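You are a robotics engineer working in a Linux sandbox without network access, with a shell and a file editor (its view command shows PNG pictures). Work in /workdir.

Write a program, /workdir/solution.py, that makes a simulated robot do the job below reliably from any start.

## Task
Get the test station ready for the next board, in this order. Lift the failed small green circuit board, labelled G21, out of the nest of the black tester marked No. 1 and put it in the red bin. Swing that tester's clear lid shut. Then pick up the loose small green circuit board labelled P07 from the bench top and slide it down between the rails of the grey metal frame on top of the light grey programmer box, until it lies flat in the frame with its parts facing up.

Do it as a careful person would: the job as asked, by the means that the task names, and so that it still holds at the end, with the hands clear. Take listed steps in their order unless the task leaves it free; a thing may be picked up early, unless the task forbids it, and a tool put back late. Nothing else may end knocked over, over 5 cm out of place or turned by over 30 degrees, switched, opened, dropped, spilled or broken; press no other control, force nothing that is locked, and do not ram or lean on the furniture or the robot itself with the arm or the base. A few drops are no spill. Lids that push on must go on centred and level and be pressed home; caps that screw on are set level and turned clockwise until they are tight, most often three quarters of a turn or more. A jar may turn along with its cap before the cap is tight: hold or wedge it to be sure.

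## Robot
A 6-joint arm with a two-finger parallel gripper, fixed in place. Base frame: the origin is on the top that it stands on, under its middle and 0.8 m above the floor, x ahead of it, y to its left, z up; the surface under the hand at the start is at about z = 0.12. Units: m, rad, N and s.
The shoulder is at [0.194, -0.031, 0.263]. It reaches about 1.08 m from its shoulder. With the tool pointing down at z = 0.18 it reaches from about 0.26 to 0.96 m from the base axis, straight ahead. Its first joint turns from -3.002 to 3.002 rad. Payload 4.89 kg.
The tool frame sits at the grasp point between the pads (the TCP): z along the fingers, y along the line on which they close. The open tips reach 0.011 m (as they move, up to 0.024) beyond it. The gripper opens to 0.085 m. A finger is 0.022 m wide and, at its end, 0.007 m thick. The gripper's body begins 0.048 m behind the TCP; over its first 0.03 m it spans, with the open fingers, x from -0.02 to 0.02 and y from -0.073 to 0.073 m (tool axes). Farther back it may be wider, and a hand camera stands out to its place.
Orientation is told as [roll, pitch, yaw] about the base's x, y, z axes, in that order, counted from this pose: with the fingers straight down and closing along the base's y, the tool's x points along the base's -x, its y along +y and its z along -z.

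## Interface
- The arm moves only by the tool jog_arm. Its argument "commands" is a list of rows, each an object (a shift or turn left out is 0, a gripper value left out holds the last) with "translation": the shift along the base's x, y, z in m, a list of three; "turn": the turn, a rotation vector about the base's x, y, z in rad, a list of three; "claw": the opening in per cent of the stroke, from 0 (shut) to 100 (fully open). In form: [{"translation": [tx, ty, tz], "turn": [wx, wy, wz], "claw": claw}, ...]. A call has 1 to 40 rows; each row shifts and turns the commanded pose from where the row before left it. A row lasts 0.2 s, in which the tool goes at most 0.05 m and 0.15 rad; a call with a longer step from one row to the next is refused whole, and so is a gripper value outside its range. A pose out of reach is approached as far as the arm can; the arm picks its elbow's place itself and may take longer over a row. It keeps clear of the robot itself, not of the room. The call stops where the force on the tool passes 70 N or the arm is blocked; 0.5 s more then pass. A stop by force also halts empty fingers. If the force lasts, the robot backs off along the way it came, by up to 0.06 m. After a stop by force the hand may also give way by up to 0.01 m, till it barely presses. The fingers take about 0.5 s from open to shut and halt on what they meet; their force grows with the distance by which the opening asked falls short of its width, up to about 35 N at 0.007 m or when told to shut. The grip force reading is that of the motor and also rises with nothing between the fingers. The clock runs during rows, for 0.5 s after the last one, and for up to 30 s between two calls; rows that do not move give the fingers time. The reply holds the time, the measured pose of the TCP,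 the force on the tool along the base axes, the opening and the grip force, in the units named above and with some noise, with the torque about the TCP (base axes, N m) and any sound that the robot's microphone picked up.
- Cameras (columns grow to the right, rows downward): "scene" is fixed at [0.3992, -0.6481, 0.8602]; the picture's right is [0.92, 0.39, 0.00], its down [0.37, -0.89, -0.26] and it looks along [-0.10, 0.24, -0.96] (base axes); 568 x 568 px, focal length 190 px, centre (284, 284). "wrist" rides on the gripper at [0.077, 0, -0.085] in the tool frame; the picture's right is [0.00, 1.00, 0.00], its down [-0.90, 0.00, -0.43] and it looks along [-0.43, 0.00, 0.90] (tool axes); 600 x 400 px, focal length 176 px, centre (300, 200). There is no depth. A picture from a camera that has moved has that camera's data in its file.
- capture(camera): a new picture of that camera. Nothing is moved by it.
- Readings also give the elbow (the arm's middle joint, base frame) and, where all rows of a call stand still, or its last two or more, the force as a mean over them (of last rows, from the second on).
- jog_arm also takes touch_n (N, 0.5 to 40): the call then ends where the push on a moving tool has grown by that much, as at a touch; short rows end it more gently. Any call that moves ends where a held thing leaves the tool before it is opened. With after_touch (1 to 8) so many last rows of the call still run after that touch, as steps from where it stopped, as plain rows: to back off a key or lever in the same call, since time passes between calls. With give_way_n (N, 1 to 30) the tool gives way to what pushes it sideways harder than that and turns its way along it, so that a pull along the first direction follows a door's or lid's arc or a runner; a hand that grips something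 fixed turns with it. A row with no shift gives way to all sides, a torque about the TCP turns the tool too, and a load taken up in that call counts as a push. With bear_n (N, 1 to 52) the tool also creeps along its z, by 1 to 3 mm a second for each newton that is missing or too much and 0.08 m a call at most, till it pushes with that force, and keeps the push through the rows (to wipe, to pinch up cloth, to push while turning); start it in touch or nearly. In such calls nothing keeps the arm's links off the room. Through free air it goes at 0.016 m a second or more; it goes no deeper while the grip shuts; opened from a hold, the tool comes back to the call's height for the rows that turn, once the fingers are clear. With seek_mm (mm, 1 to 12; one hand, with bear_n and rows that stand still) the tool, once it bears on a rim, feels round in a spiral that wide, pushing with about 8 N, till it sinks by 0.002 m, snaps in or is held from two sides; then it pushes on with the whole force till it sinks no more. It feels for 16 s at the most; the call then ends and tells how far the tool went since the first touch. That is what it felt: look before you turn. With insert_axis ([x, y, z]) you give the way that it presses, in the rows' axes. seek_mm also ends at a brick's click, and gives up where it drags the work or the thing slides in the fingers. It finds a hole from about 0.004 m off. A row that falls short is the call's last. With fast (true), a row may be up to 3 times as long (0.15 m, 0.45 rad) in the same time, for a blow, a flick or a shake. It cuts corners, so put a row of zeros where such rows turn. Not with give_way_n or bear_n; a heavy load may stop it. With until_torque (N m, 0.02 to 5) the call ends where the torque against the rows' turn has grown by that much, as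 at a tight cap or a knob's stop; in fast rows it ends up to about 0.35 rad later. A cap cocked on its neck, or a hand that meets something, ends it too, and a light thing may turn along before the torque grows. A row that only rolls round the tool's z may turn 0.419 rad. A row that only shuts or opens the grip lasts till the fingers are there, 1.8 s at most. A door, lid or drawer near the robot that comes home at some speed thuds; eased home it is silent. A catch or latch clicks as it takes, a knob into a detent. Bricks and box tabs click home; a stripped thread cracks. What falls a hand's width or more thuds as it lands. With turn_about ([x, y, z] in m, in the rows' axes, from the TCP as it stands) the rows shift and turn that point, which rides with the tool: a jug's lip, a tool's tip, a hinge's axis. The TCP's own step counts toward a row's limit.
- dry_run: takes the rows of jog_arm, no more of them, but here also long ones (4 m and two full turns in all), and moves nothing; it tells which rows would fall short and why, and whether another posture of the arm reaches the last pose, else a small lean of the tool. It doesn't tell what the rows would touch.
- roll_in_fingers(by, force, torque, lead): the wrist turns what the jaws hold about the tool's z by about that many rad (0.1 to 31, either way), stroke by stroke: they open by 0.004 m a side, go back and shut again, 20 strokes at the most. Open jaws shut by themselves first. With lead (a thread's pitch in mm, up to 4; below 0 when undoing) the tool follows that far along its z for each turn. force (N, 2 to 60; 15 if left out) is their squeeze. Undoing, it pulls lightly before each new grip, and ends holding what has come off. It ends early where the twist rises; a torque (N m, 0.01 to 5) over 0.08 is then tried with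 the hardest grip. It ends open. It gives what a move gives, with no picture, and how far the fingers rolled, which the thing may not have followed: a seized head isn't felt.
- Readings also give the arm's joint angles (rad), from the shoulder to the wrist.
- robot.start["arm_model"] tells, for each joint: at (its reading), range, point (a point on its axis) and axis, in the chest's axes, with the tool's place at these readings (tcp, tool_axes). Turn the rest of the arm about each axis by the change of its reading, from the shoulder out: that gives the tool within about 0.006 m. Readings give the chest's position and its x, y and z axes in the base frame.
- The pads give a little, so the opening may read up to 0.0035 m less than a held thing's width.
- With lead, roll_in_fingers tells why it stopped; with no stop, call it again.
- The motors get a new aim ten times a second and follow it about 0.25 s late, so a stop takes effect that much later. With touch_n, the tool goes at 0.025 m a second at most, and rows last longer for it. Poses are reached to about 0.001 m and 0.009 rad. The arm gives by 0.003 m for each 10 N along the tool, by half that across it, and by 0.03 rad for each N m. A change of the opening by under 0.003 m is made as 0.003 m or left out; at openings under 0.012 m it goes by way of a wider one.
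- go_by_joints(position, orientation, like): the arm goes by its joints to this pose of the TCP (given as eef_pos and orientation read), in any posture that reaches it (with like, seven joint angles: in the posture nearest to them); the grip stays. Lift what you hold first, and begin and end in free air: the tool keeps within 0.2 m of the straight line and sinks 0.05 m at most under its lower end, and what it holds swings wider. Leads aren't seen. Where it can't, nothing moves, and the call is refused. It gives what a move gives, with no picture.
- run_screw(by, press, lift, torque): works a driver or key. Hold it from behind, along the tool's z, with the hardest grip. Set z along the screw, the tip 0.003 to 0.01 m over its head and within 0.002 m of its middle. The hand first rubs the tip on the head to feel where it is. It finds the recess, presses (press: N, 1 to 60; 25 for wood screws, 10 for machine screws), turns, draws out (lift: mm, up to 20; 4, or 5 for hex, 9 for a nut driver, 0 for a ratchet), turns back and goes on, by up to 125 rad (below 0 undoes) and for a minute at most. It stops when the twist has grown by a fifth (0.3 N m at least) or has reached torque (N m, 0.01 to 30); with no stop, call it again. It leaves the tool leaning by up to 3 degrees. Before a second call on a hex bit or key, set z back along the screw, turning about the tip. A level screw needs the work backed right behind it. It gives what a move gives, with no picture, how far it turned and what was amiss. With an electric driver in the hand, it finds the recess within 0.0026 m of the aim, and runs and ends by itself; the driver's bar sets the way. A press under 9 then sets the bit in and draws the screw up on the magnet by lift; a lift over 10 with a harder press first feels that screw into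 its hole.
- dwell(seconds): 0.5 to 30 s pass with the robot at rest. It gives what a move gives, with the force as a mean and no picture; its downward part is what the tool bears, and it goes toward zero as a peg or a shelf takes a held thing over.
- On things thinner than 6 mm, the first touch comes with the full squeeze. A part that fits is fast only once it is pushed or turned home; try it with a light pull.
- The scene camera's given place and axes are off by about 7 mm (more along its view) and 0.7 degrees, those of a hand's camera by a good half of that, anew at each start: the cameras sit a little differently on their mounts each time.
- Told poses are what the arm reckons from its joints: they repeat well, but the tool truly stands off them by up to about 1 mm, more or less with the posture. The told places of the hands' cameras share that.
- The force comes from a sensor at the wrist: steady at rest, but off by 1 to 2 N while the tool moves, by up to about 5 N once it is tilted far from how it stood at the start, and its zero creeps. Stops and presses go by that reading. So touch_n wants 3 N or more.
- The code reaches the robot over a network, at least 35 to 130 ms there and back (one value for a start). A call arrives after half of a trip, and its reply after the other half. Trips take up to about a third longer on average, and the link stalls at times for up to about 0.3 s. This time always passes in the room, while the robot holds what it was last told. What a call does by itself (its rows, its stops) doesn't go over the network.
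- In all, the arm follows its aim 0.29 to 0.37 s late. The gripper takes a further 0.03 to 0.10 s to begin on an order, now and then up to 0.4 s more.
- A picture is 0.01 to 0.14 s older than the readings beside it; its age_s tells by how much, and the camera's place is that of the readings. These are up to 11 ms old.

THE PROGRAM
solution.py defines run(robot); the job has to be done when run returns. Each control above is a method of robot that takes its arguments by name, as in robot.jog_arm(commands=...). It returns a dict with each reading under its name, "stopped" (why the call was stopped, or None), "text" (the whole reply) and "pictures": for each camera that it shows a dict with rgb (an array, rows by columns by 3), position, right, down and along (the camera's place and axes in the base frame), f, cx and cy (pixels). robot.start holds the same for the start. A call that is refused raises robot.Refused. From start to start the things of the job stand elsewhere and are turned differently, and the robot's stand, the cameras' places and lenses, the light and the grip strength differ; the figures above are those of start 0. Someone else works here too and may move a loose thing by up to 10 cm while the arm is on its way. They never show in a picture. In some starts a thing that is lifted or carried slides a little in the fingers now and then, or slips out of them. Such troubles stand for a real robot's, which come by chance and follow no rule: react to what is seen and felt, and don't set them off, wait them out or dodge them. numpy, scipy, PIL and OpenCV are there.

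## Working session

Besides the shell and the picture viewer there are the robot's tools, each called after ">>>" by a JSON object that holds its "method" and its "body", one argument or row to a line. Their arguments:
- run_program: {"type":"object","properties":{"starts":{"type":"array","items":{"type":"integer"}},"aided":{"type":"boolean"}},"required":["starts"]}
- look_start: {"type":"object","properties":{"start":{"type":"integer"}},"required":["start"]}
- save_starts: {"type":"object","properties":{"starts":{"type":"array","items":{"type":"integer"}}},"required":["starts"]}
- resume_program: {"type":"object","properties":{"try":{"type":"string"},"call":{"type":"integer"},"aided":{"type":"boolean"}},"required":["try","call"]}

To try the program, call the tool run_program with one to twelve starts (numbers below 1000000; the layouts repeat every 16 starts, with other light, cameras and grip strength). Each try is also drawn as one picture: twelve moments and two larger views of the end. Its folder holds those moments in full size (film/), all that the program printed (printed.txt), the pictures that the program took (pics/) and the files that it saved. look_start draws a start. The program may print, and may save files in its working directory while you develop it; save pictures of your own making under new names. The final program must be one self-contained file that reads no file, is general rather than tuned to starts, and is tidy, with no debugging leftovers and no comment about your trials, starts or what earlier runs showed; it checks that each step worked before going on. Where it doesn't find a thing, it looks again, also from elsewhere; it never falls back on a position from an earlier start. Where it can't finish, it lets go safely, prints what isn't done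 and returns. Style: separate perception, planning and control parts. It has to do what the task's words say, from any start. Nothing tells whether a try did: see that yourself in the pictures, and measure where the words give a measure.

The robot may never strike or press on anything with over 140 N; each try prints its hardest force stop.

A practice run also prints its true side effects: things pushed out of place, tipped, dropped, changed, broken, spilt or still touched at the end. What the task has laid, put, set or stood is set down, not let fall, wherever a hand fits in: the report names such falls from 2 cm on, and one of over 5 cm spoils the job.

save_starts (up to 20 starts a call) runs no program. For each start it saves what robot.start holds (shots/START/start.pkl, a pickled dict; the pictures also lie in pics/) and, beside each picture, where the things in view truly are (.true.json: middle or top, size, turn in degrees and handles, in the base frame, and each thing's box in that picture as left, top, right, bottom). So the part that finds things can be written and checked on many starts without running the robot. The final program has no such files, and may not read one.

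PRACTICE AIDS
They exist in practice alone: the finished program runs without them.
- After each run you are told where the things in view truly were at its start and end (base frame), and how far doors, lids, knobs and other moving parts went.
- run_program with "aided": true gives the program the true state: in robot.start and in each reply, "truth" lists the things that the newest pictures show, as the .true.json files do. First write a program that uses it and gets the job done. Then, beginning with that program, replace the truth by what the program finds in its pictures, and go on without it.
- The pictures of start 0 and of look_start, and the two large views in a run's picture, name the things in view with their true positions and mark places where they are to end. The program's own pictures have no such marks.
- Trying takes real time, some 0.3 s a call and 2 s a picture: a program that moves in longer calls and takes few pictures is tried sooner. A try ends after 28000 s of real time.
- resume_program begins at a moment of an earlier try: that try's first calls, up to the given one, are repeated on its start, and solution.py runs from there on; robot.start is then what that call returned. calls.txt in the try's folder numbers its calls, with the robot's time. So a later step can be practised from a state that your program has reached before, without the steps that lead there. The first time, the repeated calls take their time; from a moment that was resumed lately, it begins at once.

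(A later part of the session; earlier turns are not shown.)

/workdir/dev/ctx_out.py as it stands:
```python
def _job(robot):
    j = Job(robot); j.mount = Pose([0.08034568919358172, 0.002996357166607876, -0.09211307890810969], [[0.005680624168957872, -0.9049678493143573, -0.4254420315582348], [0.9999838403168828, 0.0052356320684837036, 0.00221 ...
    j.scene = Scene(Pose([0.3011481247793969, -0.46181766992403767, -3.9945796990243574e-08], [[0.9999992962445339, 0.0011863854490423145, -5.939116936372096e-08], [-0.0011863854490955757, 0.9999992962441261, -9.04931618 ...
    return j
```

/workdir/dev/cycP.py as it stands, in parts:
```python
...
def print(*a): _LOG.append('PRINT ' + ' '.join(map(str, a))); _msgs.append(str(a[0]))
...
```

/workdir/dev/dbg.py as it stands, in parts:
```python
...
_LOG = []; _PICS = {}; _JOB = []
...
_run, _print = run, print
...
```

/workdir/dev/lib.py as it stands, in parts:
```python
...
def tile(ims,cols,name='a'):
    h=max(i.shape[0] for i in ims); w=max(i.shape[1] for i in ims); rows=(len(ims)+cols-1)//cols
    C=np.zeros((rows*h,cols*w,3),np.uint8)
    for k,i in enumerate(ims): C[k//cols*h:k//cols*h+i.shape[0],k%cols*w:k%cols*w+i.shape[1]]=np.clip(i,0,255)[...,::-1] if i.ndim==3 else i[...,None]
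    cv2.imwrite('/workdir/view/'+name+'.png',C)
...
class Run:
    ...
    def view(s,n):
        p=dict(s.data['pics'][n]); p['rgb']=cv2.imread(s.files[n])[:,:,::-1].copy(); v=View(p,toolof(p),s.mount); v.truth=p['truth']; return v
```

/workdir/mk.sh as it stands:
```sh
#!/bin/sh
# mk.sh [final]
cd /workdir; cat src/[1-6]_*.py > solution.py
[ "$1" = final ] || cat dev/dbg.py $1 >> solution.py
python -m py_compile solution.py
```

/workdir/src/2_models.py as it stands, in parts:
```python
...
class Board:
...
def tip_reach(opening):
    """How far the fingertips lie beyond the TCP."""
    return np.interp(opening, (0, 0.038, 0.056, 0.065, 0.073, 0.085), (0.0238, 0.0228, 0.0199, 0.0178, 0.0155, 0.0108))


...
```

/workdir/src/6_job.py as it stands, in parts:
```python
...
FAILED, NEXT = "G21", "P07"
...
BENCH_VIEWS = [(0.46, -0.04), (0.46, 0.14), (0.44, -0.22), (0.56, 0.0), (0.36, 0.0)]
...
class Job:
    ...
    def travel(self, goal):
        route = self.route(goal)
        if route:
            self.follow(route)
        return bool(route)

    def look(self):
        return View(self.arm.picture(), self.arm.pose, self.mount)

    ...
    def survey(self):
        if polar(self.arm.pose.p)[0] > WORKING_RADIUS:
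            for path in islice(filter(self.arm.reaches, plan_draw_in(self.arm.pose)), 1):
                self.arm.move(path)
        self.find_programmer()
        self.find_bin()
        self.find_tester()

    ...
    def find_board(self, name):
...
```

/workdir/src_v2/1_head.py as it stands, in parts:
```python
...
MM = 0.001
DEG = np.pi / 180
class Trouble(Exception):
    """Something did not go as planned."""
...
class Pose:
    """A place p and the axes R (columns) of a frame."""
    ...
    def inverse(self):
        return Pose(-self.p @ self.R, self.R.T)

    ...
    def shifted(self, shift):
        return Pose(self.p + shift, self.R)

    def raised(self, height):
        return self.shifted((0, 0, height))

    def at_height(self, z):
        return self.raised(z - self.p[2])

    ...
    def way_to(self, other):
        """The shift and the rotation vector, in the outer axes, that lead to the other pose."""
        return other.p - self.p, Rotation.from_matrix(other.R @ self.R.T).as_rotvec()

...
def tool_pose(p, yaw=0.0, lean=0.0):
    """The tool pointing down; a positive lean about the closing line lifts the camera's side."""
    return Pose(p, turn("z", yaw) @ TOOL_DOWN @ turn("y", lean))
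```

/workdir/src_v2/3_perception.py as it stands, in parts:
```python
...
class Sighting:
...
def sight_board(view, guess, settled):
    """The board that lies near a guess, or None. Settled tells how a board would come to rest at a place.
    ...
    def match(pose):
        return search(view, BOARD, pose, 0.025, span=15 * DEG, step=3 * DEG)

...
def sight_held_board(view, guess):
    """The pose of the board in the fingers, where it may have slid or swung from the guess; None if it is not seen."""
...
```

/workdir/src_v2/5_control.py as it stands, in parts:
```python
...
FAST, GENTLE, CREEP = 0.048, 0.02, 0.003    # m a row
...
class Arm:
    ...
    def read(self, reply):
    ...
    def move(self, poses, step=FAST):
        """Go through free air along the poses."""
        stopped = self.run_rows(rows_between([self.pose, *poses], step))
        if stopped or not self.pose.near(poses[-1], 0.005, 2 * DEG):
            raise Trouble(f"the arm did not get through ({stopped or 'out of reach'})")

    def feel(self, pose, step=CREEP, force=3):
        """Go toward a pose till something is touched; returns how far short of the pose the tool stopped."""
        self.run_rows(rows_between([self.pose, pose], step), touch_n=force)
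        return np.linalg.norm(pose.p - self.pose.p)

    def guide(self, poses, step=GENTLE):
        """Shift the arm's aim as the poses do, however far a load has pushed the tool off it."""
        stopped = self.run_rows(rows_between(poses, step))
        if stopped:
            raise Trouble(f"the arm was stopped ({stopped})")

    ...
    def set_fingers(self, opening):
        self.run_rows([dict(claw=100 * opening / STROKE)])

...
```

```bash
cd /workdir && cat dev/lib.py; ls runs/040_start72/pics | head -60; cat runs/040_start72/calls.txt | sed -n 1,30p | cut -c1-150
```

```text
import sys,pickle,time,json,glob,re
exec(''.join(open(f).read() for f in sorted(glob.glob('/workdir/src/[1-6]_*.py'))))
np.set_printoptions(precision=4,suppress=True,linewidth=200)
def sp(P): return P and f'<{P.p} yaw {P.yaw/DEG:.1f} tilt {P.tilt/DEG:.1f}>'
def loadpic(f):
    if f.endswith('.pkl'): return pickle.load(open(f,'rb'))
    d=json.load(open(f.replace('.png','.json'))); d['rgb']=cv2.imread(f)[:,:,::-1].copy(); return d
def tile(ims,cols,name='a'):
    h=max(i.shape[0] for i in ims); w=max(i.shape[1] for i in ims); rows=(len(ims)+cols-1)//cols
    C=np.zeros((rows*h,cols*w,3),np.uint8)
    for k,i in enumerate(ims): C[k//cols*h:k//cols*h+i.shape[0],k%cols*w:k%cols*w+i.shape[1]]=np.clip(i,0,255)[...,::-1] if i.ndim==3 else i[...,None]
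    cv2.imwrite('/workdir/view/'+name+'.png',C)
def toolof(p): return Pose(p['eef'],Rotation.from_euler('xyz',p['ori']).as_matrix()@TOOL_DOWN)
class Run:
    def __init__(s,d):
        s.d=f'/workdir/runs/{d}/'; s.data=pickle.load(open(s.d+'data.pkl','rb')); P=lambda k:s.data[k] and Pose(*s.data[k])
        s.mount=P('mount'); s.scene=Scene(P('programmer'),P('tester'),P('bin')); s.ids=list(s.data['pics'])
        s.files=dict(zip(s.ids,[f for f in sorted(glob.glob(s.d+'pics/*_wrist.png')) if '/000_' not in f]))
    def view(s,n):
        p=dict(s.data['pics'][n]); p['rgb']=cv2.imread(s.files[n])[:,:,::-1].copy(); v=View(p,toolof(p),s.mount); v.truth=p['truth']; return v
000_scene.json
000_scene.png
000_wrist.json
000_wrist.png
001_wrist.json
001_wrist.png
009_wrist.json
009_wrist.png
012_wrist.json
012_wrist.png
016_wrist.json
016_wrist.png
020_wrist.json
020_wrist.png
024_wrist.json
024_wrist.png
028_wrist.json
028_wrist.png
032_wrist.json
032_wrist.png
033_wrist.json
033_wrist.png
039_wrist.json
039_wrist.png
041_wrist.json
041_wrist.png
048_wrist.json
048_wrist.png
057_wrist.json
057_wrist.png
063_wrist.json
063_wrist.png
084_wrist.json
084_wrist.png
095_wrist.json
095_wrist.png
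097_wrist.json
097_wrist.png
099_wrist.json
099_wrist.png
107_wrist.json
107_wrist.png
115_wrist.json
115_wrist.png
149_wrist.json
149_wrist.png
151_wrist.json
151_wrist.png
153_wrist.json
153_wrist.png
163_wrist.json
163_wrist.png
196_wrist.json
196_wrist.png
198_wrist.json
198_wrist.png
201_wrist.json
201_wrist.png
207_wrist.json
207_wrist.png
1 0.1 s capture
2 0.2 s dry_run
3 0.4 s dry_run
4 0.5 s dry_run
5 4.1 s jog_arm
6 4.2 s dry_run
7 7.0 s jog_arm
8 7.1 s capture
9 8.4 s dry_run
10 11.0 s jog_arm
11 11.1 s capture
12 12.8 s dry_run
13 14.7 s jog_arm
14 14.9 s capture
15 16.8 s dry_run
16 22.5 s jog_arm
17 22.7 s capture
18 24.5 s dry_run
19 28.1 s jog_arm
20 28.2 s capture
21 29.9 s dry_run
22 34.0 s jog_arm
23 34.2 s capture
24 34.4 s dry_run
25 41.0 s jog_arm
26 41.1 s capture
27 41.4 s capture
28 41.8 s dry_run
29 43.4 s jog_arm
30 44.5 s jog_arm
```

```bash
cd /workdir && python - <<'E'
exec(open('dev/lib.py').read())
d='runs/040_start72/pics/'
ims=[cv2.imread(d+f+'_wrist.png')[:,:,::-1] for f in ('084','095','107','196')]
ims=[cv2.resize(i,None,fx=1.5,fy=1.5,interpolation=cv2.INTER_CUBIC) for i in ims]
tile(ims,2)
E
```

```text
(no output)
```

View /workdir/view/a.png

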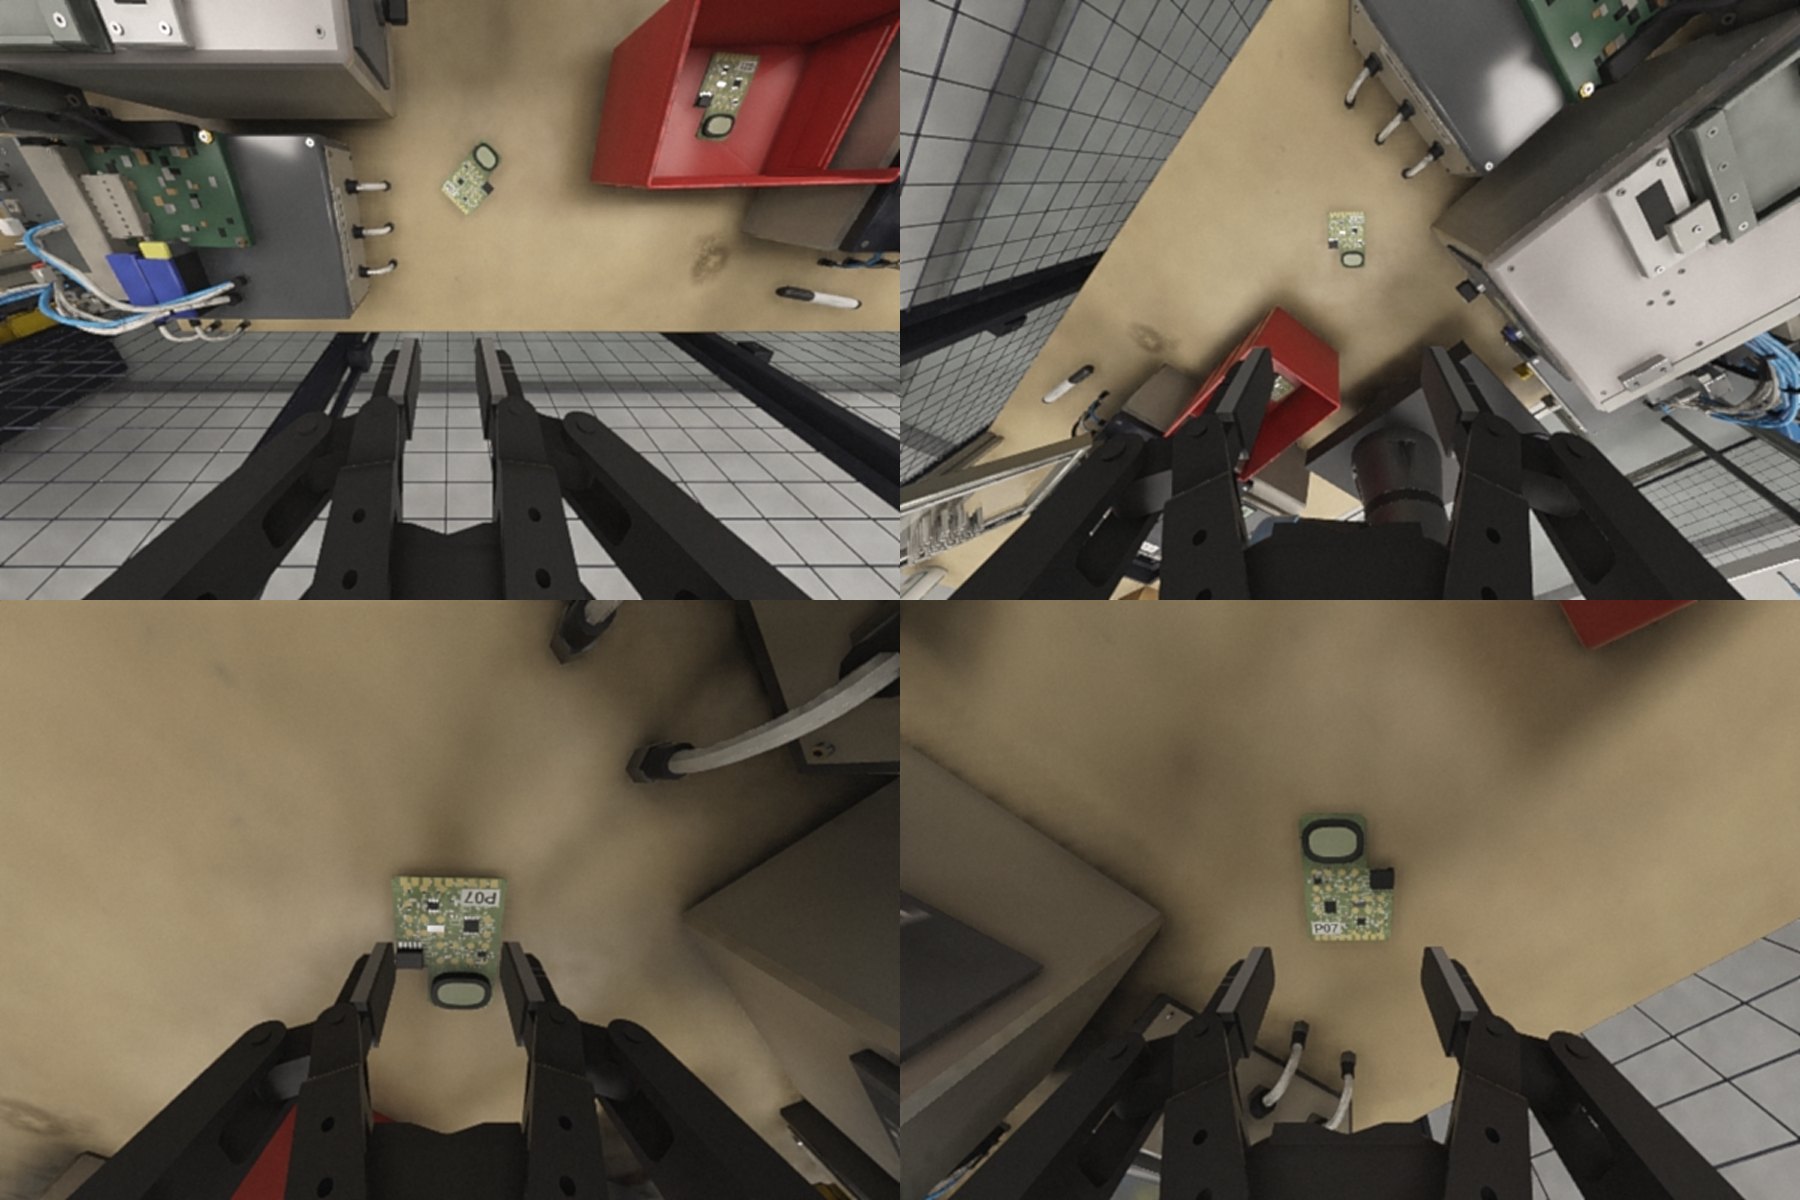

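```bash
cd /workdir && cat x.sh; ls dev; cat dev/cycP.py; grep -n "^8[0-4] \|^6[5-9] \|^7[0-9] " runs/040_start72/calls.txt | head -30; grep -n "#67 \|#68 " runs/040_start72/log.txt; python - <<'E'
exec(open('/workdir/dev/lib.py').read())
r=Run('040_start72')
ims=[]
for n in (82,132,177,199,252):
    if n in r.ids:
        v=r.view(n); ims.append(cv2.resize(v.rgb[120:320,200:400],None,fx=3,fy=3,interpolation=cv2.INTER_CUBIC))
print(r.ids)
r=Run('040_start73'); print(r.ids)
v=r.view(r.ids[-2]); ims.append(cv2.resize(v.rgb[120:320,200:400],None,fx=3,fy=3,interpolation=cv2.INTER_CUBIC))
tile(ims,3)
E
```

```text
#!/bin/sh
# x.sh RUN xN : experiment build with the calibration of RUN
cd /workdir; python dev/ctx.py $1 > dev/ctx_out.py; cat src/[1-6]_*.py dev/dbg.py dev/ctx_out.py dev/$2.py > solution.py; python -m py_compile solution.py
base.py
bundle.py
cal.pkl
cal.py
ctx.py
ctx_out.py
cyc.py
cycG.py
cycP.py
dbg.py
e.py
e1.py
e2.py
e3.py
e4.py
e5.py
e6.py
e7.py
e8.py
ed.py
geo.py
grip.py
label.pkl
layouts.pkl
lib.py
mounts.pkl
show.py
stress.py
t1.py
t2.py
t3.py
t_back.py
t_lab.py
t_label.py
t_spot.py
wire.py
x1.py
x2.py
import random as _rnd
class _Stop(BaseException): pass
_C = dict(left=None, limit=10**9, truth=None, rng=_rnd.Random())
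_spy_get = _Spy.__getattr__
def _stress(s, name):
    g = _spy_get(s, name)
    def h(**k):
        if s.n > _C['limit']: raise _Stop()
        j = _JOB[0] if _JOB else None
        if name == 'jog_arm' and _C['left'] is not None and j.arm.held and 'translation' in k['commands'][0]:
            rows = k['commands']
            if 'touch_n' in k: _C['left'] = 0; del k['touch_n']; rows = [dict(translation=[0, 0, 0])]
            i = _C['left']
            if i < len(rows):
                k['commands'] = rows[:i] + [dict(rows[i], claw=76)] + rows[i + 1:i + 3] + [dict(claw=76)] * (len(rows) < 38)
                _C['left'] = None; _LOG.append(f'DROP row {i} of {len(rows)}'); _C['truth'] = 'want'
            else: _C['left'] -= len(rows)
        rep = g(**k)
        if name == 'capture' and _C['truth'] == 'want':
            near = [t for t in rep.get('truth') or [] if t['name'] == 'circuit board' and t['centre'][2] < 0.41]
            if near:
                t = min(near, key=lambda t: np.hypot(*(np.array(t['centre'][:2]) - j.arm.pose.p[:2])))
                _C['truth'] = f"{(_C['frame'].local(t['centre']) * 1000).round().astype(int).tolist()} tilt {t.get('tilt') or 0}"
        return rep
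    return h
_Spy.__getattr__ = _stress
_msgs = []
def print(*a): _LOG.append('PRINT ' + ' '.join(map(str, a))); _msgs.append(str(a[0]))
def _cycles(robot, name, count, lo, hi):
    j = Job(robot); a = j.arm; j.survey(); j.scene.lid_shut = False
    _C['frame'] = j.scene.tester if name == FAILED else j.scene.programmer
    if name == NEXT: j.travel(tool_pose((*BENCH_VIEWS[2], 0.32)))
    home = j.find_board(name).pose
    real = j.put_in_bin if name == FAILED else j.put_in_frame
    out = []
    for c in range(count):
        row = _C['left'] = _C['rng'].randint(lo, hi); _C['limit'] = robot.n + 230; n0 = robot.n; _msgs.clear(); done = []; k0 = len(_LOG)
        _LOG.append(f'CYCLE {c}')
        def put():
            if _C['left'] is not None or (name == NEXT and not j.boards[name].face_up): return real()
            if not j.boards[name].face_up: j.lay_on_programmer(); raise _Stop('face down G21 recovered')
            tool = home @ a.held.inverse()
            if not j.travel(tool.raised(0.03)): raise _Stop('no way home')
            j.set_down(name, tool); a.guide([a.pose, a.pose.raised(0.05)]); done.append(1)
        res = 'ok'
        try: j.deliver(name, put, lambda b: bool(done) or (j.seated(b) if name == NEXT else j.scene.in_bin(b.pose.p)))
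        except (Trouble, _Stop) as e: res = 'FAIL ' + str(e)
        if res == 'ok' and not done: res = 'arrived'
        acts = ''.join(l[0] for l in _LOG[k0:] if l.startswith(('slide(', 'turn_over(')))
        out.append(f'#{n0} r{row} {_C["truth"]} {robot.n - n0}c {acts} {[m[5:32] for m in _msgs if "slipped" not in m] or ""} {res}')
        if res != 'ok': break
    _print('\n'.join(out))
def _run(robot): _cycles(robot, NEXT, 7, 3, 34)
65:65 103.3 s jog_arm
66:66 103.5 s dry_run
67:67 108.0 s jog_arm
68:68 108.1 s capture
69:69 109.4 s dry_run
70:70 109.5 s dry_run
71:71 109.7 s dry_run
72:72 109.9 s dry_run
73:73 110.1 s dry_run
74:74 110.2 s dry_run
75:75 110.4 s dry_run
76:76 111.8 s jog_arm
77:77 118.3 s jog_arm
78:78 118.4 s capture
79:79 121.8 s jog_arm
80:80 121.9 s capture
81:81 123.4 s jog_arm
82:82 123.8 s capture
83:83 125.1 s jog_arm
84:84 127.8 s jog_arm
81:  #67 t=108.0 n=18 [0.4403, -0.2205, 0.3201] [0, 0, 0] F[0.5, 0.5, 0.3] op 0.0259 
82:  #68 pic 
[1, 8, 11, 14, 17, 20, 23, 26, 27, 32, 34, 40, 47, 52, 68, 78, 80, 82, 88, 96, 128, 130, 132, 141, 173, 175, 177, 183, 191, 195, 197, 199, 205, 213, 217, 219, 221, 230, 234, 236, 238, 244, 251, 254, 257]
[1, 4, 7, 10, 13, 16, 19, 22, 25, 26, 31, 33, 39, 46, 50, 51, 67, 71, 73, 75, 81, 88, 91, 94]
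```

View /workdir/view/a.png

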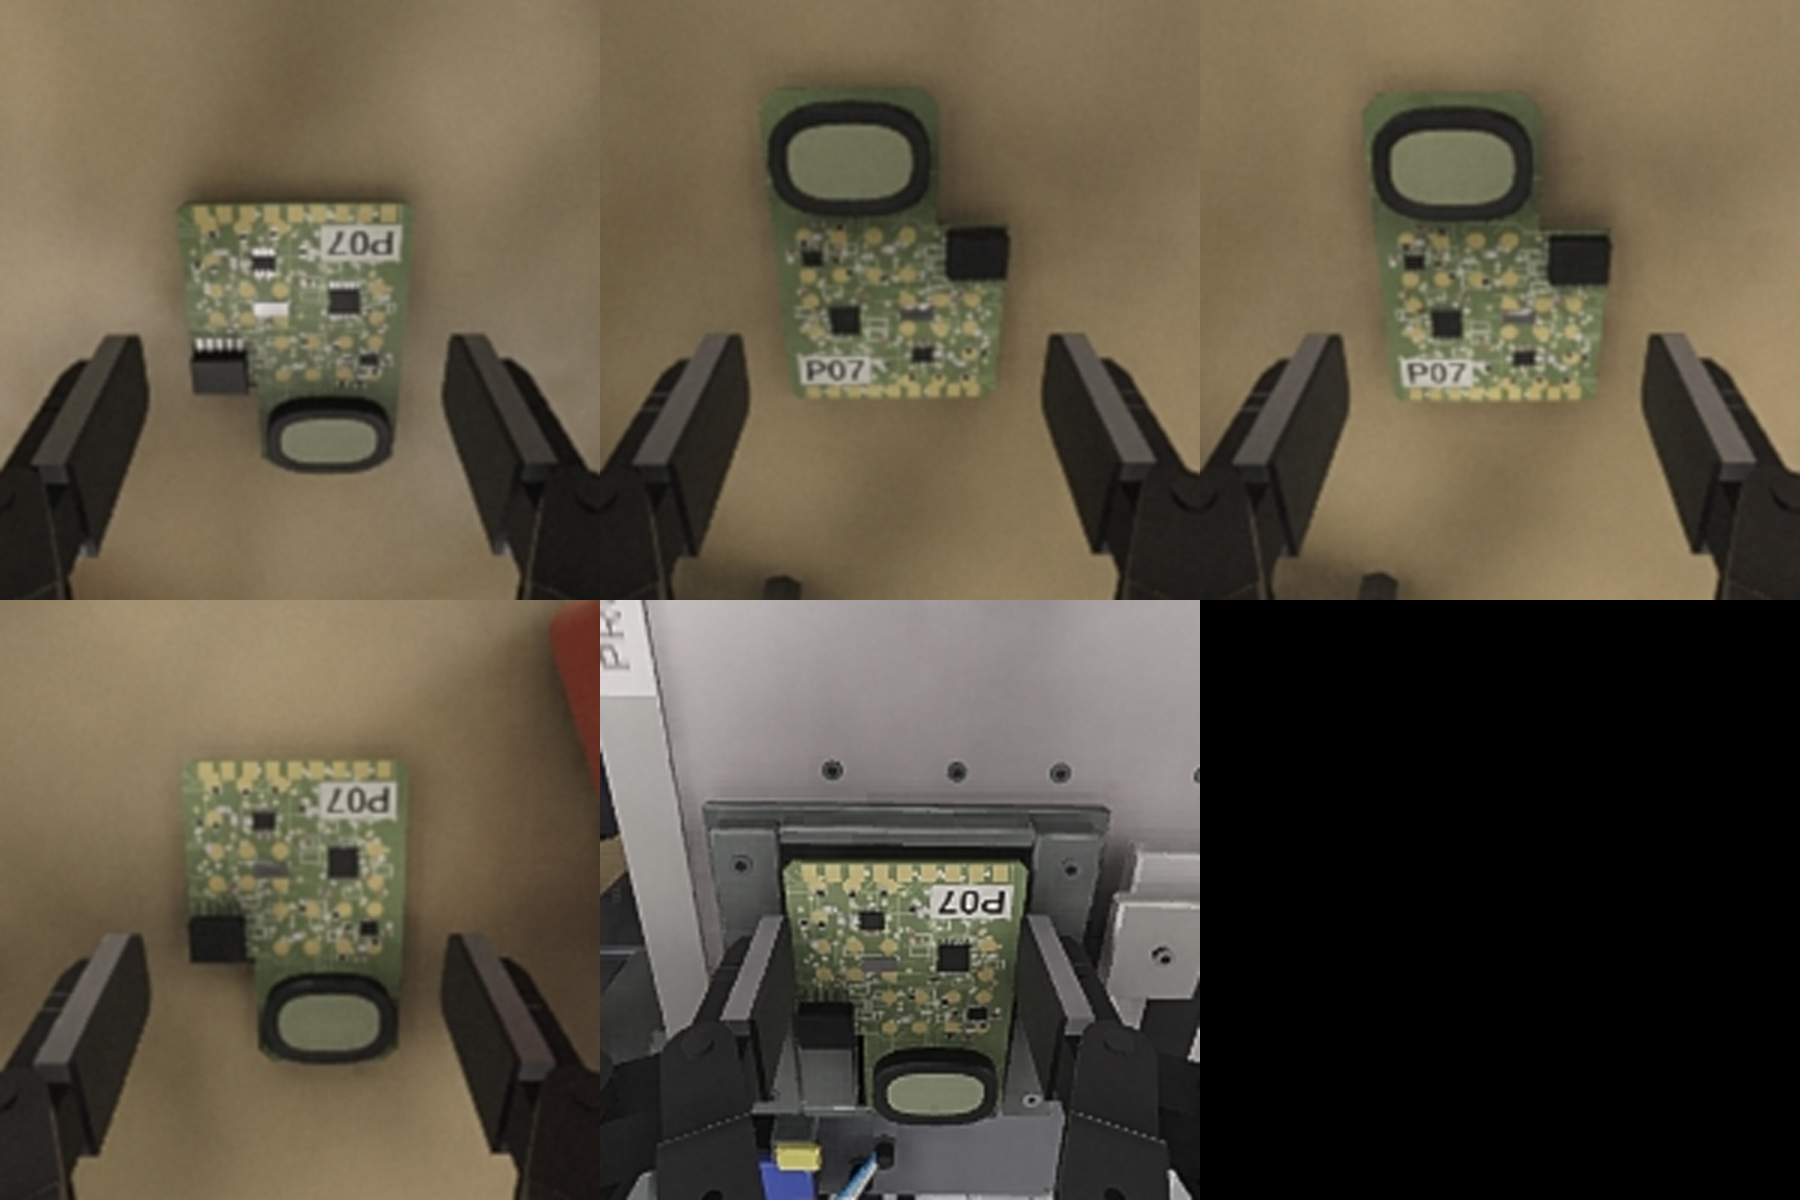

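```bash
cd /workdir && cat dev/ctx.py; cat > dev/x3.py <<'E'
def _run(robot):
    j = _job(robot); a = j.arm; j.scene.lid_shut = True
    b = j.find_board(NEXT).pose
    for (x, y, z) in [(-9.5, 27, .5), (-9.5, 27, 2.5), (-9.5, 27, 3.8), (-9.5, 27, 5), (-9.5, 27, 7), (-9.5, 27, 8.5), (0, -16, .5), (0, -16, 2), (0, -16, 3), (0, -16, 3.8), (0, 14, 5), (0, 14, 7)]:
        w = 0.037 if x else 0.056
        g = tool_pose(np.array((x, y, z)) * MM, -np.pi / 2) @ Pose((0, 0, -tip_reach(w)))
        a.set_fingers(w + 0.011)
        j.travel((b @ g).raised(0.03))
        s = sight_board(j.look(), Board(b), j.scene.settled); b = s.pose if s else b
        a.move([(b @ g).raised(0.02)], GENTLE); a.feel(b @ g); a.set_fingers(w - 0.012)
        _print((x, y, z), a.opening, a.force, a.pose.p[2], bool(s))
        a.set_fingers(w + 0.011); a.move([a.pose.raised(0.04)], GENTLE)
E
./x.sh 040_start72 x3
```

```text
# usage: ctx.py RUN > dev/ctx_out.py : code that restores the calibration of a run
import sys,pickle,numpy as np
d=pickle.load(open(f'/workdir/runs/{sys.argv[1]}/data.pkl','rb'))
P=lambda k: 'None' if d[k] is None else f'Pose({d[k][0].tolist()}, {d[k][1].tolist()})'
print(f'''def _job(robot):
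    j = Job(robot); j.mount = {P('mount')}
    j.scene = Scene({P('programmer')}, {P('tester')}, {P('bin')})
    return j
''')
```

>>> {"method": "resume_program", "body": {
  "try": "040_start72",
  "call": 67
}}

```text
start 72: the program ran to its end; ended at 230 s after 110 calls; force stops 1, the hardest at 70 N; side effects: none; picture: runs/041_start72/film.png
truly, at the start (base frame, m): circuit board middle [0.114, -0.728, 0.147], turned 180.0 degrees; reject bin middle [0.296, 0.084, 0.063], turned -179.0 degrees; far tester lid middle [0.3, -0.727, 0.202], turned to 128.0 degrees (shut 0.0, open 128.0); circuit board middle [0.366, -0.185, 0.005], turned 46.0 degrees; programmer nest top [0.251, -0.462, 0.204], turned -90.0 degrees; turner head middle [-0.275, -0.566, 0.154], turned to 0.0 degrees (shut 0.0, open 180.0); far tester start button middle [-0.088, -0.772, 0.131], slid to -0.0 (shut 0.0, open 0.004); turner jaw middle [-0.292, -0.517, 0.155], slid to -0.0 (shut 0.0, open 0.009); far tester reset button middle [-0.088, -0.818, 0.131], slid to -0.0 (shut 0.0, open 0.004); far tester power switch middle [-0.024, -0.763, 0.136], turned to 90.0 degrees (shut 0.0, open 90.0)
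truly, at the end (base frame, m): reject bin middle [0.296, 0.084, 0.063], turned -179.0 degrees; far tester lid middle [0.133, -0.727, 0.169], turned to -0.0 degrees (shut 0.0, open 128.0); circuit board middle [0.362, -0.187, 0.005], turned 44.0 degrees; programmer nest top [0.251, -0.462, 0.204], turned -90.0 degrees; thing middle [0.43, -0.323, 0.028], turned 180.0 degrees; thing middle [0.485, -0.323, 0.028], turned 180.0 degrees
truly, parts that move: far tester lid turns from 0 (shut) to 128 (open) degrees: 128 at the start, -0 to 128 on the way, -0 at the end; turner head turns from 0 (shut) to 180 (open) degrees: 0 at the start, 0 to 0 on the way, 0 at the end; far tester start button slides from 0 (shut) to 4 (open) mm: -0 at the start, -0 to -0 on the way, -0 at the end; turner jaw slides from 0 (shut) to 9 (open) mm: -0 at the start, -0 to -0 on the way, -0 at the end; far tester reset button slides from 0 (shut) to 4 (open) mm: -0 at the start, -0 to -0 on the way, -0 at the end; far tester power switch turns from 0 (shut) to 90 (open) degrees: 90 at the start, 90 to 90 on the way, 90 at the end; far tester probe nest slides from 0 (shut) to 4 (open) mm: -0 at the start, -0 to 0.4 on the way, -0 at the end; tray clamp pad slides from 0 (shut) to 20 (open) mm: -0 at the start, -0 to -0 on the way, -0 at the end
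(-9.5, 27, 0.5) 0.0392 [-0.3  0.3  0. ] 0.0228 True
(-9.5, 27, 2.5) 0.0392 [-0.1  0.4 -0.1] 0.0251 True
(-9.5, 27, 3.8) 0.0392 [-0.4  0.   0.3] 0.0246 True
(-9.5, 27, 5) 0.0348 [-3.7  4.2 21.5] 0.0281 True
(-9.5, 27, 7) 0.0348 [0.  0.6 0.5] 0.0292 True
(-9.5, 27, 8.5) 0.0348 [0.3 0.5 0. ] 0.031 True
(0, -16, 0.5) 0.0559 [-0.3  0.1  1.2] 0.0202 True
(0, -16, 2) 0.0559 [-0.3  0.3  0. ] 0.0218 True
(0, -16, 3) 0.0559 [-0.4  0.9 -0.2] 0.0228 True
(0, -16, 3.8) 0.0448 [-0.7  1.5  7.6] 0.0266 True
(0, 14, 5) 0.0529 [0.4 0.7 1.1] 0.0256 True
(0, 14, 7) 0.0516 [-0.4  1.   0.2] 0.0273 True
```

```bash
cd /workdir && cat > dev/grip2.py <<'E'
_V = dict(std=(0, -16, .4, .056, .049), tongue=(-8.4, 27, .4, .039, 0), speaker=(-8.4, 27, 5.2, .035, 0), waist=(0, 9, .4, .056, 0))
def print(*a): _LOG.append('PRINT ' + ' '.join(map(str, a)))
def _run(robot):
    j = Job(robot); a = j.arm; j.survey(); j.travel(tool_pose((*BENCH_VIEWS[2], 0.32)))
    out = {v: [] for v in _V}; home = j.find_board(NEXT).pose; t0 = _time.time()
    side = None
    try:
        for c in range(56):
            v = list(_V)[c % len(_V)]; x, y, z, w, shut = _V[v]; _LOG.append(f'CYCLE {c} {v}')
            b = j.find_board(NEXT)
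            if not b.face_up: break
            b = b.pose; op = 0.067 if w > 0.05 else 0.052
            a.set_fingers(op)
            for yaw in ([side] if side else []) + [np.pi / 2, -np.pi / 2]:
                g = tool_pose(np.array((x, y, z)) * MM, yaw) @ Pose((0, 0, -tip_reach(w)))
                if j.travel((b @ g).raised(0.03)): side = yaw; break
            else: break
            s = sight_board(j.look(), Board(b), j.scene.settled); b = s.pose if s else b
            a.move([(b @ g).raised(0.02), (b @ g).raised(0.004)], 0.008); a.move([b @ g], 0.002); a.set_fingers(shut)
            o0 = a.opening; p = a.pose; res = '.'
            try:
                a.move([p.raised(0.012)], 0.006)
                for seg in range(4):
                    if a.opening < 0.025 or a.opening < shut + 0.002: raise Trouble()
                    a.move([p.shifted((0.01, 0, 0.02)), p.shifted((-0.01, 0, 0.012)), p.shifted((0.01, 0, 0.02)), p.raised(0.012)], 0.008)
                q = sight_held_board(j.look(), a.pose @ p.inverse() @ b)
                if q:
                    sh, r = (a.pose @ p.inverse() @ b).way_to(q)
                    if np.linalg.norm(r) > 2 * DEG or abs(sh[2]) > 0.0015: res = f's({sh[2] * 1000:.0f},{np.linalg.norm(r) / DEG:.0f})'
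                else: res = '?'
                if abs(a.opening - o0) > 0.001: res += f'C{a.opening * 1000:.0f}'
                a.feel(Pose((*(p.p + np.clip(home.p - b.p, -0.005, 0.005))[:2], p.p[2] + 0.001), p.R))
            except Trouble: res = 'X'
            if abs(o0 - w) > 0.0015: res += f'[{o0 * 1000:.0f}]'
            out[v].append(res); a.guide([a.pose, a.pose.raised(0.003 if res == 'X' else 0.0001)]); 
            if res[0] != 'X': a.set_fingers(op)
            a.move([a.pose.at_height(0.08)], GENTLE)
    except Trouble as t: _print('stop', t)
    for v in _V: _print(v, ' '.join(out[v]))
E
./mk.sh dev/grip2.py
```

```text
(no output)
```

>>> {"method": "run_program", "body": {
  "starts": [72,62,37,30],
  "aided": true
}}

```text
start 72: the program ran to its end; ended at 711 s after 491 calls; force stops 0; side effects: none; picture: runs/042_start72/film.png
truly, at the start (base frame, m): circuit board middle [0.114, -0.728, 0.147], turned 180.0 degrees; reject bin middle [0.296, 0.084, 0.063], turned -179.0 degrees; far tester lid middle [0.3, -0.727, 0.202], turned to 128.0 degrees (shut 0.0, open 128.0); circuit board middle [0.366, -0.185, 0.005], turned 46.0 degrees; programmer nest top [0.251, -0.462, 0.204], turned -90.0 degrees; turner head middle [-0.275, -0.566, 0.154], turned to 0.0 degrees (shut 0.0, open 180.0); far tester start button middle [-0.088, -0.772, 0.131], slid to -0.0 (shut 0.0, open 0.004); turner jaw middle [-0.292, -0.517, 0.155], slid to -0.0 (shut 0.0, open 0.009); far tester reset button middle [-0.088, -0.818, 0.131], slid to -0.0 (shut 0.0, open 0.004); far tester power switch middle [-0.024, -0.763, 0.136], turned to 90.0 degrees (shut 0.0, open 90.0)
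truly, at the end (base frame, m): circuit board middle [0.114, -0.728, 0.147], turned 180.0 degrees; reject bin middle [0.296, 0.084, 0.063], turned -179.0 degrees; far tester lid middle [0.3, -0.727, 0.202], turned to 128.0 degrees (shut 0.0, open 128.0); circuit board middle [0.366, -0.184, 0.005], turned 41.0 degrees; programmer nest top [0.251, -0.462, 0.204], turned -90.0 degrees; thing middle [0.375, -0.323, 0.028], turned 180.0 degrees; turner jaw switch middle [0.0, -0.252, 0.04], turned to 0.0 degrees (shut 0.0, open 90.0)
truly, parts that move: far tester lid turns from 0 (shut) to 128 (open) degrees: 128 at the start, 128 to 128 on the way, 128 at the end; turner head turns from 0 (shut) to 180 (open) degrees: 0 at the start, 0 to 0 on the way, 0 at the end; far tester start button slides from 0 (shut) to 4 (open) mm: -0 at the start, -0 to -0 on the way, -0 at the end; turner jaw slides from 0 (shut) to 9 (open) mm: -0 at the start, -0 to -0 on the way, -0 at the end; far tester reset button slides from 0 (shut) to 4 (open) mm: -0 at the start, -0 to -0 on the way, -0 at the end; far tester power switch turns from 0 (shut) to 90 (open) degrees: 90 at the start, 90 to 90 on the way, 90 at the end; far tester probe nest slides from 0 (shut) to 4 (open) mm: -0 at the start, -0 to -0 on the way, -0 at the end; tray clamp pad slides from 0 (shut) to 20 (open) mm: -0 at the start, -0 to -0 on the way, -0 at the end
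stop the arm did not get through (out of reach)
std . X . . . X X[48]
tongue X . . . . X .
speaker . X . . . . .
waist . . X . . .

start 62: the program ran to its end; ended at 625 s after 464 calls; force stops 0; side effects: none; picture: runs/042_start62/film.png
truly, at the start (base frame, m): circuit board middle [0.114, -0.728, 0.147], turned 180.0 degrees; reject bin middle [0.477, 0.068, 0.063], turned 118.0 degrees; far tester lid middle [0.3, -0.727, 0.202], turned to 128.0 degrees (shut 0.0, open 128.0); circuit board middle [0.37, -0.206, 0.005], turned 180.0 degrees; programmer nest top [0.251, -0.462, 0.204], turned -90.0 degrees
truly, at the end (base frame, m): circuit board middle [0.114, -0.728, 0.147], turned 180.0 degrees; reject bin middle [0.477, 0.068, 0.063], turned 118.0 degrees; far tester lid middle [0.3, -0.727, 0.202], turned to 128.0 degrees (shut 0.0, open 128.0); circuit board middle [0.37, -0.207, 0.005], turned 170.0 degrees; programmer nest top [0.251, -0.462, 0.204], turned -90.0 degrees; thing middle [0.43, -0.322, 0.028], turned 180.0 degrees; thing middle [0.485, -0.322, 0.028], turned 180.0 degrees; thing middle [0.57, -0.62, 0.042], turned 180.0 degrees
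truly, parts that move: far tester lid turns from 0 (shut) to 128 (open) degrees: 128 at the start, 128 to 128 on the way, 128 at the end; tray clamp pad slides from 0 (shut) to 20 (open) mm: -0 at the start, -0 to -0 on the way, -0 at the end; far tester probe nest slides from 0 (shut) to 4 (open) mm: -0 at the start, -0 to -0 on the way, -0 at the end; programmer power switch turns from 0 (shut) to 90 (open) degrees: 90 at the start, 90 to 90 on the way, 90 at the end; far tester power switch turns from 0 (shut) to 90 (open) degrees: 90 at the start, 90 to 90 on the way, 90 at the end; near tester lid turns from 0 (shut) to 128 (open) degrees: 128 at the start, 128 to 128 on the way, 128 at the end; near tester probe nest slides from 0 (shut) to 4 (open) mm: -0 at the start, -0 to -0 on the way, -0 at the end; far tester start button slides from 0 (shut) to 4 (open) mm: -0 at the start, -0 to -0 on the way, -0 at the end
stop the arm was stopped (stopped in row 1: the held thing left the tool; the commanded pose is now the measured one)
std . X . . . . .
tongue . . . . X . X
speaker X . . X . . X
waist . . X X . X

start 37: the program ran to its end; ended at 1379 s after 974 calls; force stops 0; side effects: none; picture: runs/042_start37/film.png
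truly, at the start (base frame, m): circuit board middle [0.114, -0.728, 0.147], turned 180.0 degrees; reject bin middle [0.505, 0.144, 0.063], turned -11.0 degrees; far tester lid middle [0.3, -0.727, 0.202], turned to 128.0 degrees (shut 0.0, open 128.0); circuit board middle [0.378, -0.146, 0.005], turned 153.0 degrees; programmer nest top [0.251, -0.462, 0.204], turned -90.0 degrees; far tester probe nest middle [0.125, -0.716, 0.129], slid to -0.0 (shut 0.0, open 0.004); tray clamp pad middle [0.232, -0.901, 0.439], slid to -0.0 (shut 0.0, open 0.02); far tester power switch middle [-0.024, -0.763, 0.136], turned to 90.0 degrees (shut 0.0, open 90.0); far tester start button middle [-0.088, -0.772, 0.131], slid to -0.0 (shut 0.0, open 0.004)
truly, at the end (base frame, m): circuit board middle [0.114, -0.728, 0.147], turned 180.0 degrees; reject bin middle [0.505, 0.144, 0.063], turned -11.0 degrees; far tester lid middle [0.3, -0.727, 0.202], turned to 128.0 degrees (shut 0.0, open 128.0); circuit board middle [0.376, -0.147, 0.005], turned 118.0 degrees; programmer nest top [0.251, -0.462, 0.204], turned -90.0 degrees; thing middle [0.375, -0.322, 0.028], turned 180.0 degrees; thing middle [0.43, -0.322, 0.028], turned 180.0 degrees; thing middle [0.485, -0.322, 0.028], turned 180.0 degrees
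truly, parts that move: far tester lid turns from 0 (shut) to 128 (open) degrees: 128 at the start, 128 to 128 on the way, 128 at the end; far tester probe nest slides from 0 (shut) to 4 (open) mm: -0 at the start, -0 to -0 on the way, -0 at the end; tray clamp pad slides from 0 (shut) to 20 (open) mm: -0 at the start, -0 to -0 on the way, -0 at the end; far tester power switch turns from 0 (shut) to 90 (open) degrees: 90 at the start, 90 to 90 on the way, 90 at the end; far tester start button slides from 0 (shut) to 4 (open) mm: -0 at the start, -0 to -0 on the way, -0 at the end; programmer power switch turns from 0 (shut) to 90 (open) degrees: 90 at the start, 90 to 90 on the way, 90 at the end; near tester lid turns from 0 (shut) to 128 (open) degrees: 128 at the start, 128 to 128 on the way, 128 at the end; near tester probe nest slides from 0 (shut) to 4 (open) mm: -0 at the start, -0 to -0 on the way, -0 at the end
std X[49] X s(-1,3) s(-1,3) X . X . s(-1,4) . . . . .
tongue . . . . . . . s(-2,3) . . X . . .
speaker . X . X X . . . . s(-6,6) . . . X
waist . . . . X . . . X . . X . .

start 30: the program ran to its end; ended at 588 s after 419 calls; force stops 1, the hardest at 70 N; side effects: none; picture: runs/042_start30/film.png
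truly, at the start (base frame, m): circuit board middle [0.114, -0.728, 0.147], turned 180.0 degrees; reject bin middle [0.477, 0.068, 0.063], turned 118.0 degrees; far tester lid middle [0.3, -0.727, 0.202], turned to 128.0 degrees (shut 0.0, open 128.0); circuit board middle [0.37, -0.206, 0.005], turned 180.0 degrees; programmer nest top [0.251, -0.462, 0.204], turned -90.0 degrees; programmer power switch middle [0.235, -0.266, 0.103], turned to 90.0 degrees (shut 0.0, open 90.0)
truly, at the end (base frame, m): reject bin middle [0.477, 0.068, 0.063], turned 118.0 degrees; far tester lid middle [0.3, -0.727, 0.202], turned to 128.0 degrees (shut 0.0, open 128.0); circuit board middle [0.385, -0.205, 0.005], turned 178.0 degrees; programmer nest top [0.251, -0.462, 0.204], turned -90.0 degrees; thing middle [0.43, -0.322, 0.028], turned 180.0 degrees; thing middle [0.485, -0.322, 0.028], turned 180.0 degrees; thing middle [0.569, -0.57, 0.042], turned 180.0 degrees
truly, parts that move: far tester lid turns from 0 (shut) to 128 (open) degrees: 128 at the start, 128 to 128 on the way, 128 at the end; programmer power switch turns from 0 (shut) to 90 (open) degrees: 90 at the start, 90 to 90 on the way, 90 at the end; far tester probe nest slides from 0 (shut) to 4 (open) mm: -0 at the start, -0 to -0 on the way, -0 at the end; programmer write button slides from 0 (shut) to 4 (open) mm: -0 at the start, -0 to -0 on the way, -0 at the end; far tester power switch turns from 0 (shut) to 90 (open) degrees: 90 at the start, 90 to 90 on the way, 90 at the end; near tester lid turns from 0 (shut) to 128 (open) degrees: 128 at the start, 128 to 128 on the way, 128 at the end; near tester probe nest slides from 0 (shut) to 4 (open) mm: -0 at the start, -0 to -0 on the way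, -0 at the end; far tester start button slides from 0 (shut) to 4 (open) mm: -0 at the start, -0 to -0 on the way, -0 at the end
stop the arm was stopped (stopped in row 1: the held thing left the tool; the commanded pose is now the measured one)
std X . . . X .
tongue X . . . . X
speaker . X . X . .
waist . X . . . X
```

```bash
cd /workdir && cat > dev/t4.py <<'E'
import glob,re,sys
for f in sorted(glob.glob('/workdir/runs/*/log.txt')):
    r=f.split('/')[-2]
    if r[:3] in ('039','042','025','024','028') or (len(sys.argv)>1 and r[:3]<sys.argv[1]): continue
    L=open(f).read().split('\n'); out=[]; last=None
    if any(l.startswith('DROP') for l in L): continue
    for i,l in enumerate(L):
        m=re.match(r'  #(\d+) t=(\S+) n=\d+ \[(\S+), (\S+), (\S+)\]',l)
        if m: last=m
        if l.startswith('PRINT') and 'slipped' in l: out.append(f'{l[6]}#{last[1]}({float(last[3]):.2f},{float(last[4]):.2f},z{float(last[5]):.2f})')
    if out: print(r,' '.join(out))
E
python dev/t4.py; sed -n '/take_handle/,$p' runs/040_start74/log.txt | grep "t=" | tail -14 | cut -c1-110; sed -n '/^pick(G21/,/take_handle/p' runs/040_start74/log.txt | cut -c1-150
```

```text
012_start4 G#41(0.34,0.01,z0.26)
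017_start4 G#42(0.37,-0.04,z0.26) P#107(0.37,-0.23,z0.21)
017_start8 P#82(0.36,-0.28,z0.26) P#111(0.40,-0.22,z0.17) P#130(0.39,-0.22,z0.23)
020_start27 P#89(0.37,-0.24,z0.16)
020_start33 G#43(0.13,-0.52,z0.26)
021_start33 G#89(0.08,-0.67,z0.21)
026_start36 G#49(0.34,0.05,z0.26)
029_start62 G#41(0.13,-0.62,z0.18) G#81(0.13,-0.63,z0.18) G#130(0.15,-0.55,z0.26) G#201(0.49,0.06,z0.16) P#242(0.30,-0.31,z0.26) P#276(0.38,-0.22,z0.24)
029_start67 P#85(0.42,-0.16,z0.07) P#105(0.42,-0.17,z0.07)
040_start62 G#49(0.49,0.04,z0.05)
040_start72 G#48(0.27,0.11,z0.14) P#92(0.37,-0.19,z0.05) P#137(0.38,-0.20,z0.04) P#187(0.34,-0.27,z0.26) P#209(0.28,-0.12,z0.26) P#226(0.28,-0.11,z0.05)
  #74 t=117.1 n=2 [0.4403, -0.1707, 0.0397] [0, 0, 92] F[-0.2, 0.2, 0.8] op 0.0676 
  #76 t=118.4 n=1 [0.4414, -0.1721, 0.0401] [0, 0, 93] F[0.1, 0.4, 0.3] op 0.0676 
  #77 t=121.0 n=9 [0.4417, -0.1711, 0.017] [0, 0, 92] F[-0.7, -0.3, 1.9] op 0.0676 stopped in row 9: the force
  #78 t=121.9 n=1 [0.4416, -0.1712, 0.02] [0, 0, 92] F[-0.3, -0.6, -0.2] op 0.0676 
  #79 t=123.5 n=1 [0.4417, -0.1712, 0.0201] [0, 0, 92] F[0.0, -0.7, 0.6] op 0.0561 
  #80 t=125.2 n=5 [0.4413, -0.171, 0.0449] [0, 0, 92] F[-0.3, -0.6, -0.3] op 0.0561 
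  #83 t=129.2 n=14 [0.4411, -0.1709, 0.0446] [0, 0, 0] F[0.1, -0.8, -0.1] op 0.0561 
  #85 t=132.9 n=15 [0.2412, -0.3868, 0.26] [0, 0, -1] F[0.1, -0.8, 0.3] op 0.0561 
  #87 t=134.7 n=5 [0.2854, -0.4623, 0.2572] [0, 0, 0] F[0.0, -1.0, 0.4] op 0.0561 
  #89 t=136.6 n=4 [0.2851, -0.4617, 0.238] [0, 0, 0] F[-0.3, -0.2, 0.5] op 0.0561 
  #90 t=138.0 n=3 [0.2851, -0.4618, 0.2325] [0, 0, 0] F[0.2, 0.0, 1.1] op 0.0561 stopped in row 3: the force o
  #92 t=139.4 n=1 [0.2851, -0.4618, 0.2324] [0, 0, 0] F[0.5, 0.1, 0.7] op 0.0632 
  #93 t=140.7 n=3 [0.2852, -0.4612, 0.282] [0, 0, 0] F[0.5, -0.5, -0.5] op 0.0632 
  #95 t=142.3 n=3 [0.2851, -0.4611, 0.381] [-1, 0, 0] F[0.3, -0.1, 0.3] op 0.0632 
pick(G21) -> True
  #41 t=54.1 n=5 [0.1744, -0.6185, 0.1703] [0, 0, -90] F[0.3, -0.2, 0.1] op 0.0565 
  #43 t=57.1 n=11 [0.2409, -0.3866, 0.2541] [0, 0, -90] F[-0.3, -0.4, 0.0] op 0.0565 
  #45 t=63.9 n=29 [0.4537, 0.0843, 0.1877] [0, 16, -92] F[-0.9, 0.1, 0.1] op 0.0565 
  #46 pic 
sight_held_board(<0.4528 0.0718 0.1725 yaw 176.0 tilt 16.8>) -> <0.4529 0.0719 0.1725 yaw 176.0 tilt 16.9>
find_bin(209, <0.4521 0.0557 0.0000 yaw -92.3 tilt 0.0>) -> <0.4521 0.0557 0.0000 yaw -92.3 tilt 0.0>
  #47 t=71.2 n=26 [0.4538, 0.0845, 0.0322] [0, 16, -92] F[-0.6, -0.3, 0.0] op 0.0565 
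feel(<0.4533 0.0847 0.0325 yaw -92.3 tilt 164.0>, 0.0060) -> 0.0006
  #48 t=72.3 n=1 [0.4538, 0.0845, 0.0322] [0, 16, -92] F[-1.0, -0.1, 0.1] op 0.0668 
  #49 t=74.5 n=8 [0.4534, 0.0846, 0.1875] [0, 16, -92] F[-0.8, -0.8, -1.1] op 0.0668 
  #50 pic 
find_bin(218, <0.4521 0.0557 0.0000 yaw -92.3 tilt 0.0>) -> <0.4521 0.0557 0.0000 yaw -92.3 tilt 0.0>
put_in_bin() -> None
  #51 pic 
sight_board(F<0.4531 0.0721 0.0040 yaw 176.5 tilt 0.0>) -> F<0.4524 0.0707 0.0040 yaw 177.9 tilt 0.0>
read_label(<0.4524 0.0707 0.0040 yaw 177.9 tilt 0.0>, [G21, P07]) -> None
find_board(G21) -> F<0.4524 0.0707 0.0040 yaw 177.9 tilt 0.0>
  #52 t=76.2 n=1 [0.4535, 0.0846, 0.1873] [0, 16, -92] F[-0.6, -0.7, -1.0] op 0.0239 
  #54 t=83.0 n=30 [0.4649, -0.6975, 0.3049] [-32, -17, -80] F[0.4, -1.4, -0.5] op 0.0239 
  #55 t=86.8 n=14 [0.4267, -0.7243, 0.2392] [-32, -17, -80] F[0.3, -1.4, -0.4] op 0.0239 
feel(<0.4272 -0.7244 0.2398 yaw -90.1 tilt 144.5>, 0.0060) -> 0.0008
  #56 t=88.1 n=1 [0.4262, -0.7241, 0.24] [-32, -17, -80] F[-2.7, -0.8, 0.8] op 0.0076 
take_handle(2.2340) -> True
```

```bash
cd /workdir && cat > dev/x4.py <<'E'
def _run(robot):
    j = _job(robot); robot.dwell(seconds=1)
E
./x.sh 040_start72 x4
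```

```text
(no output)
```

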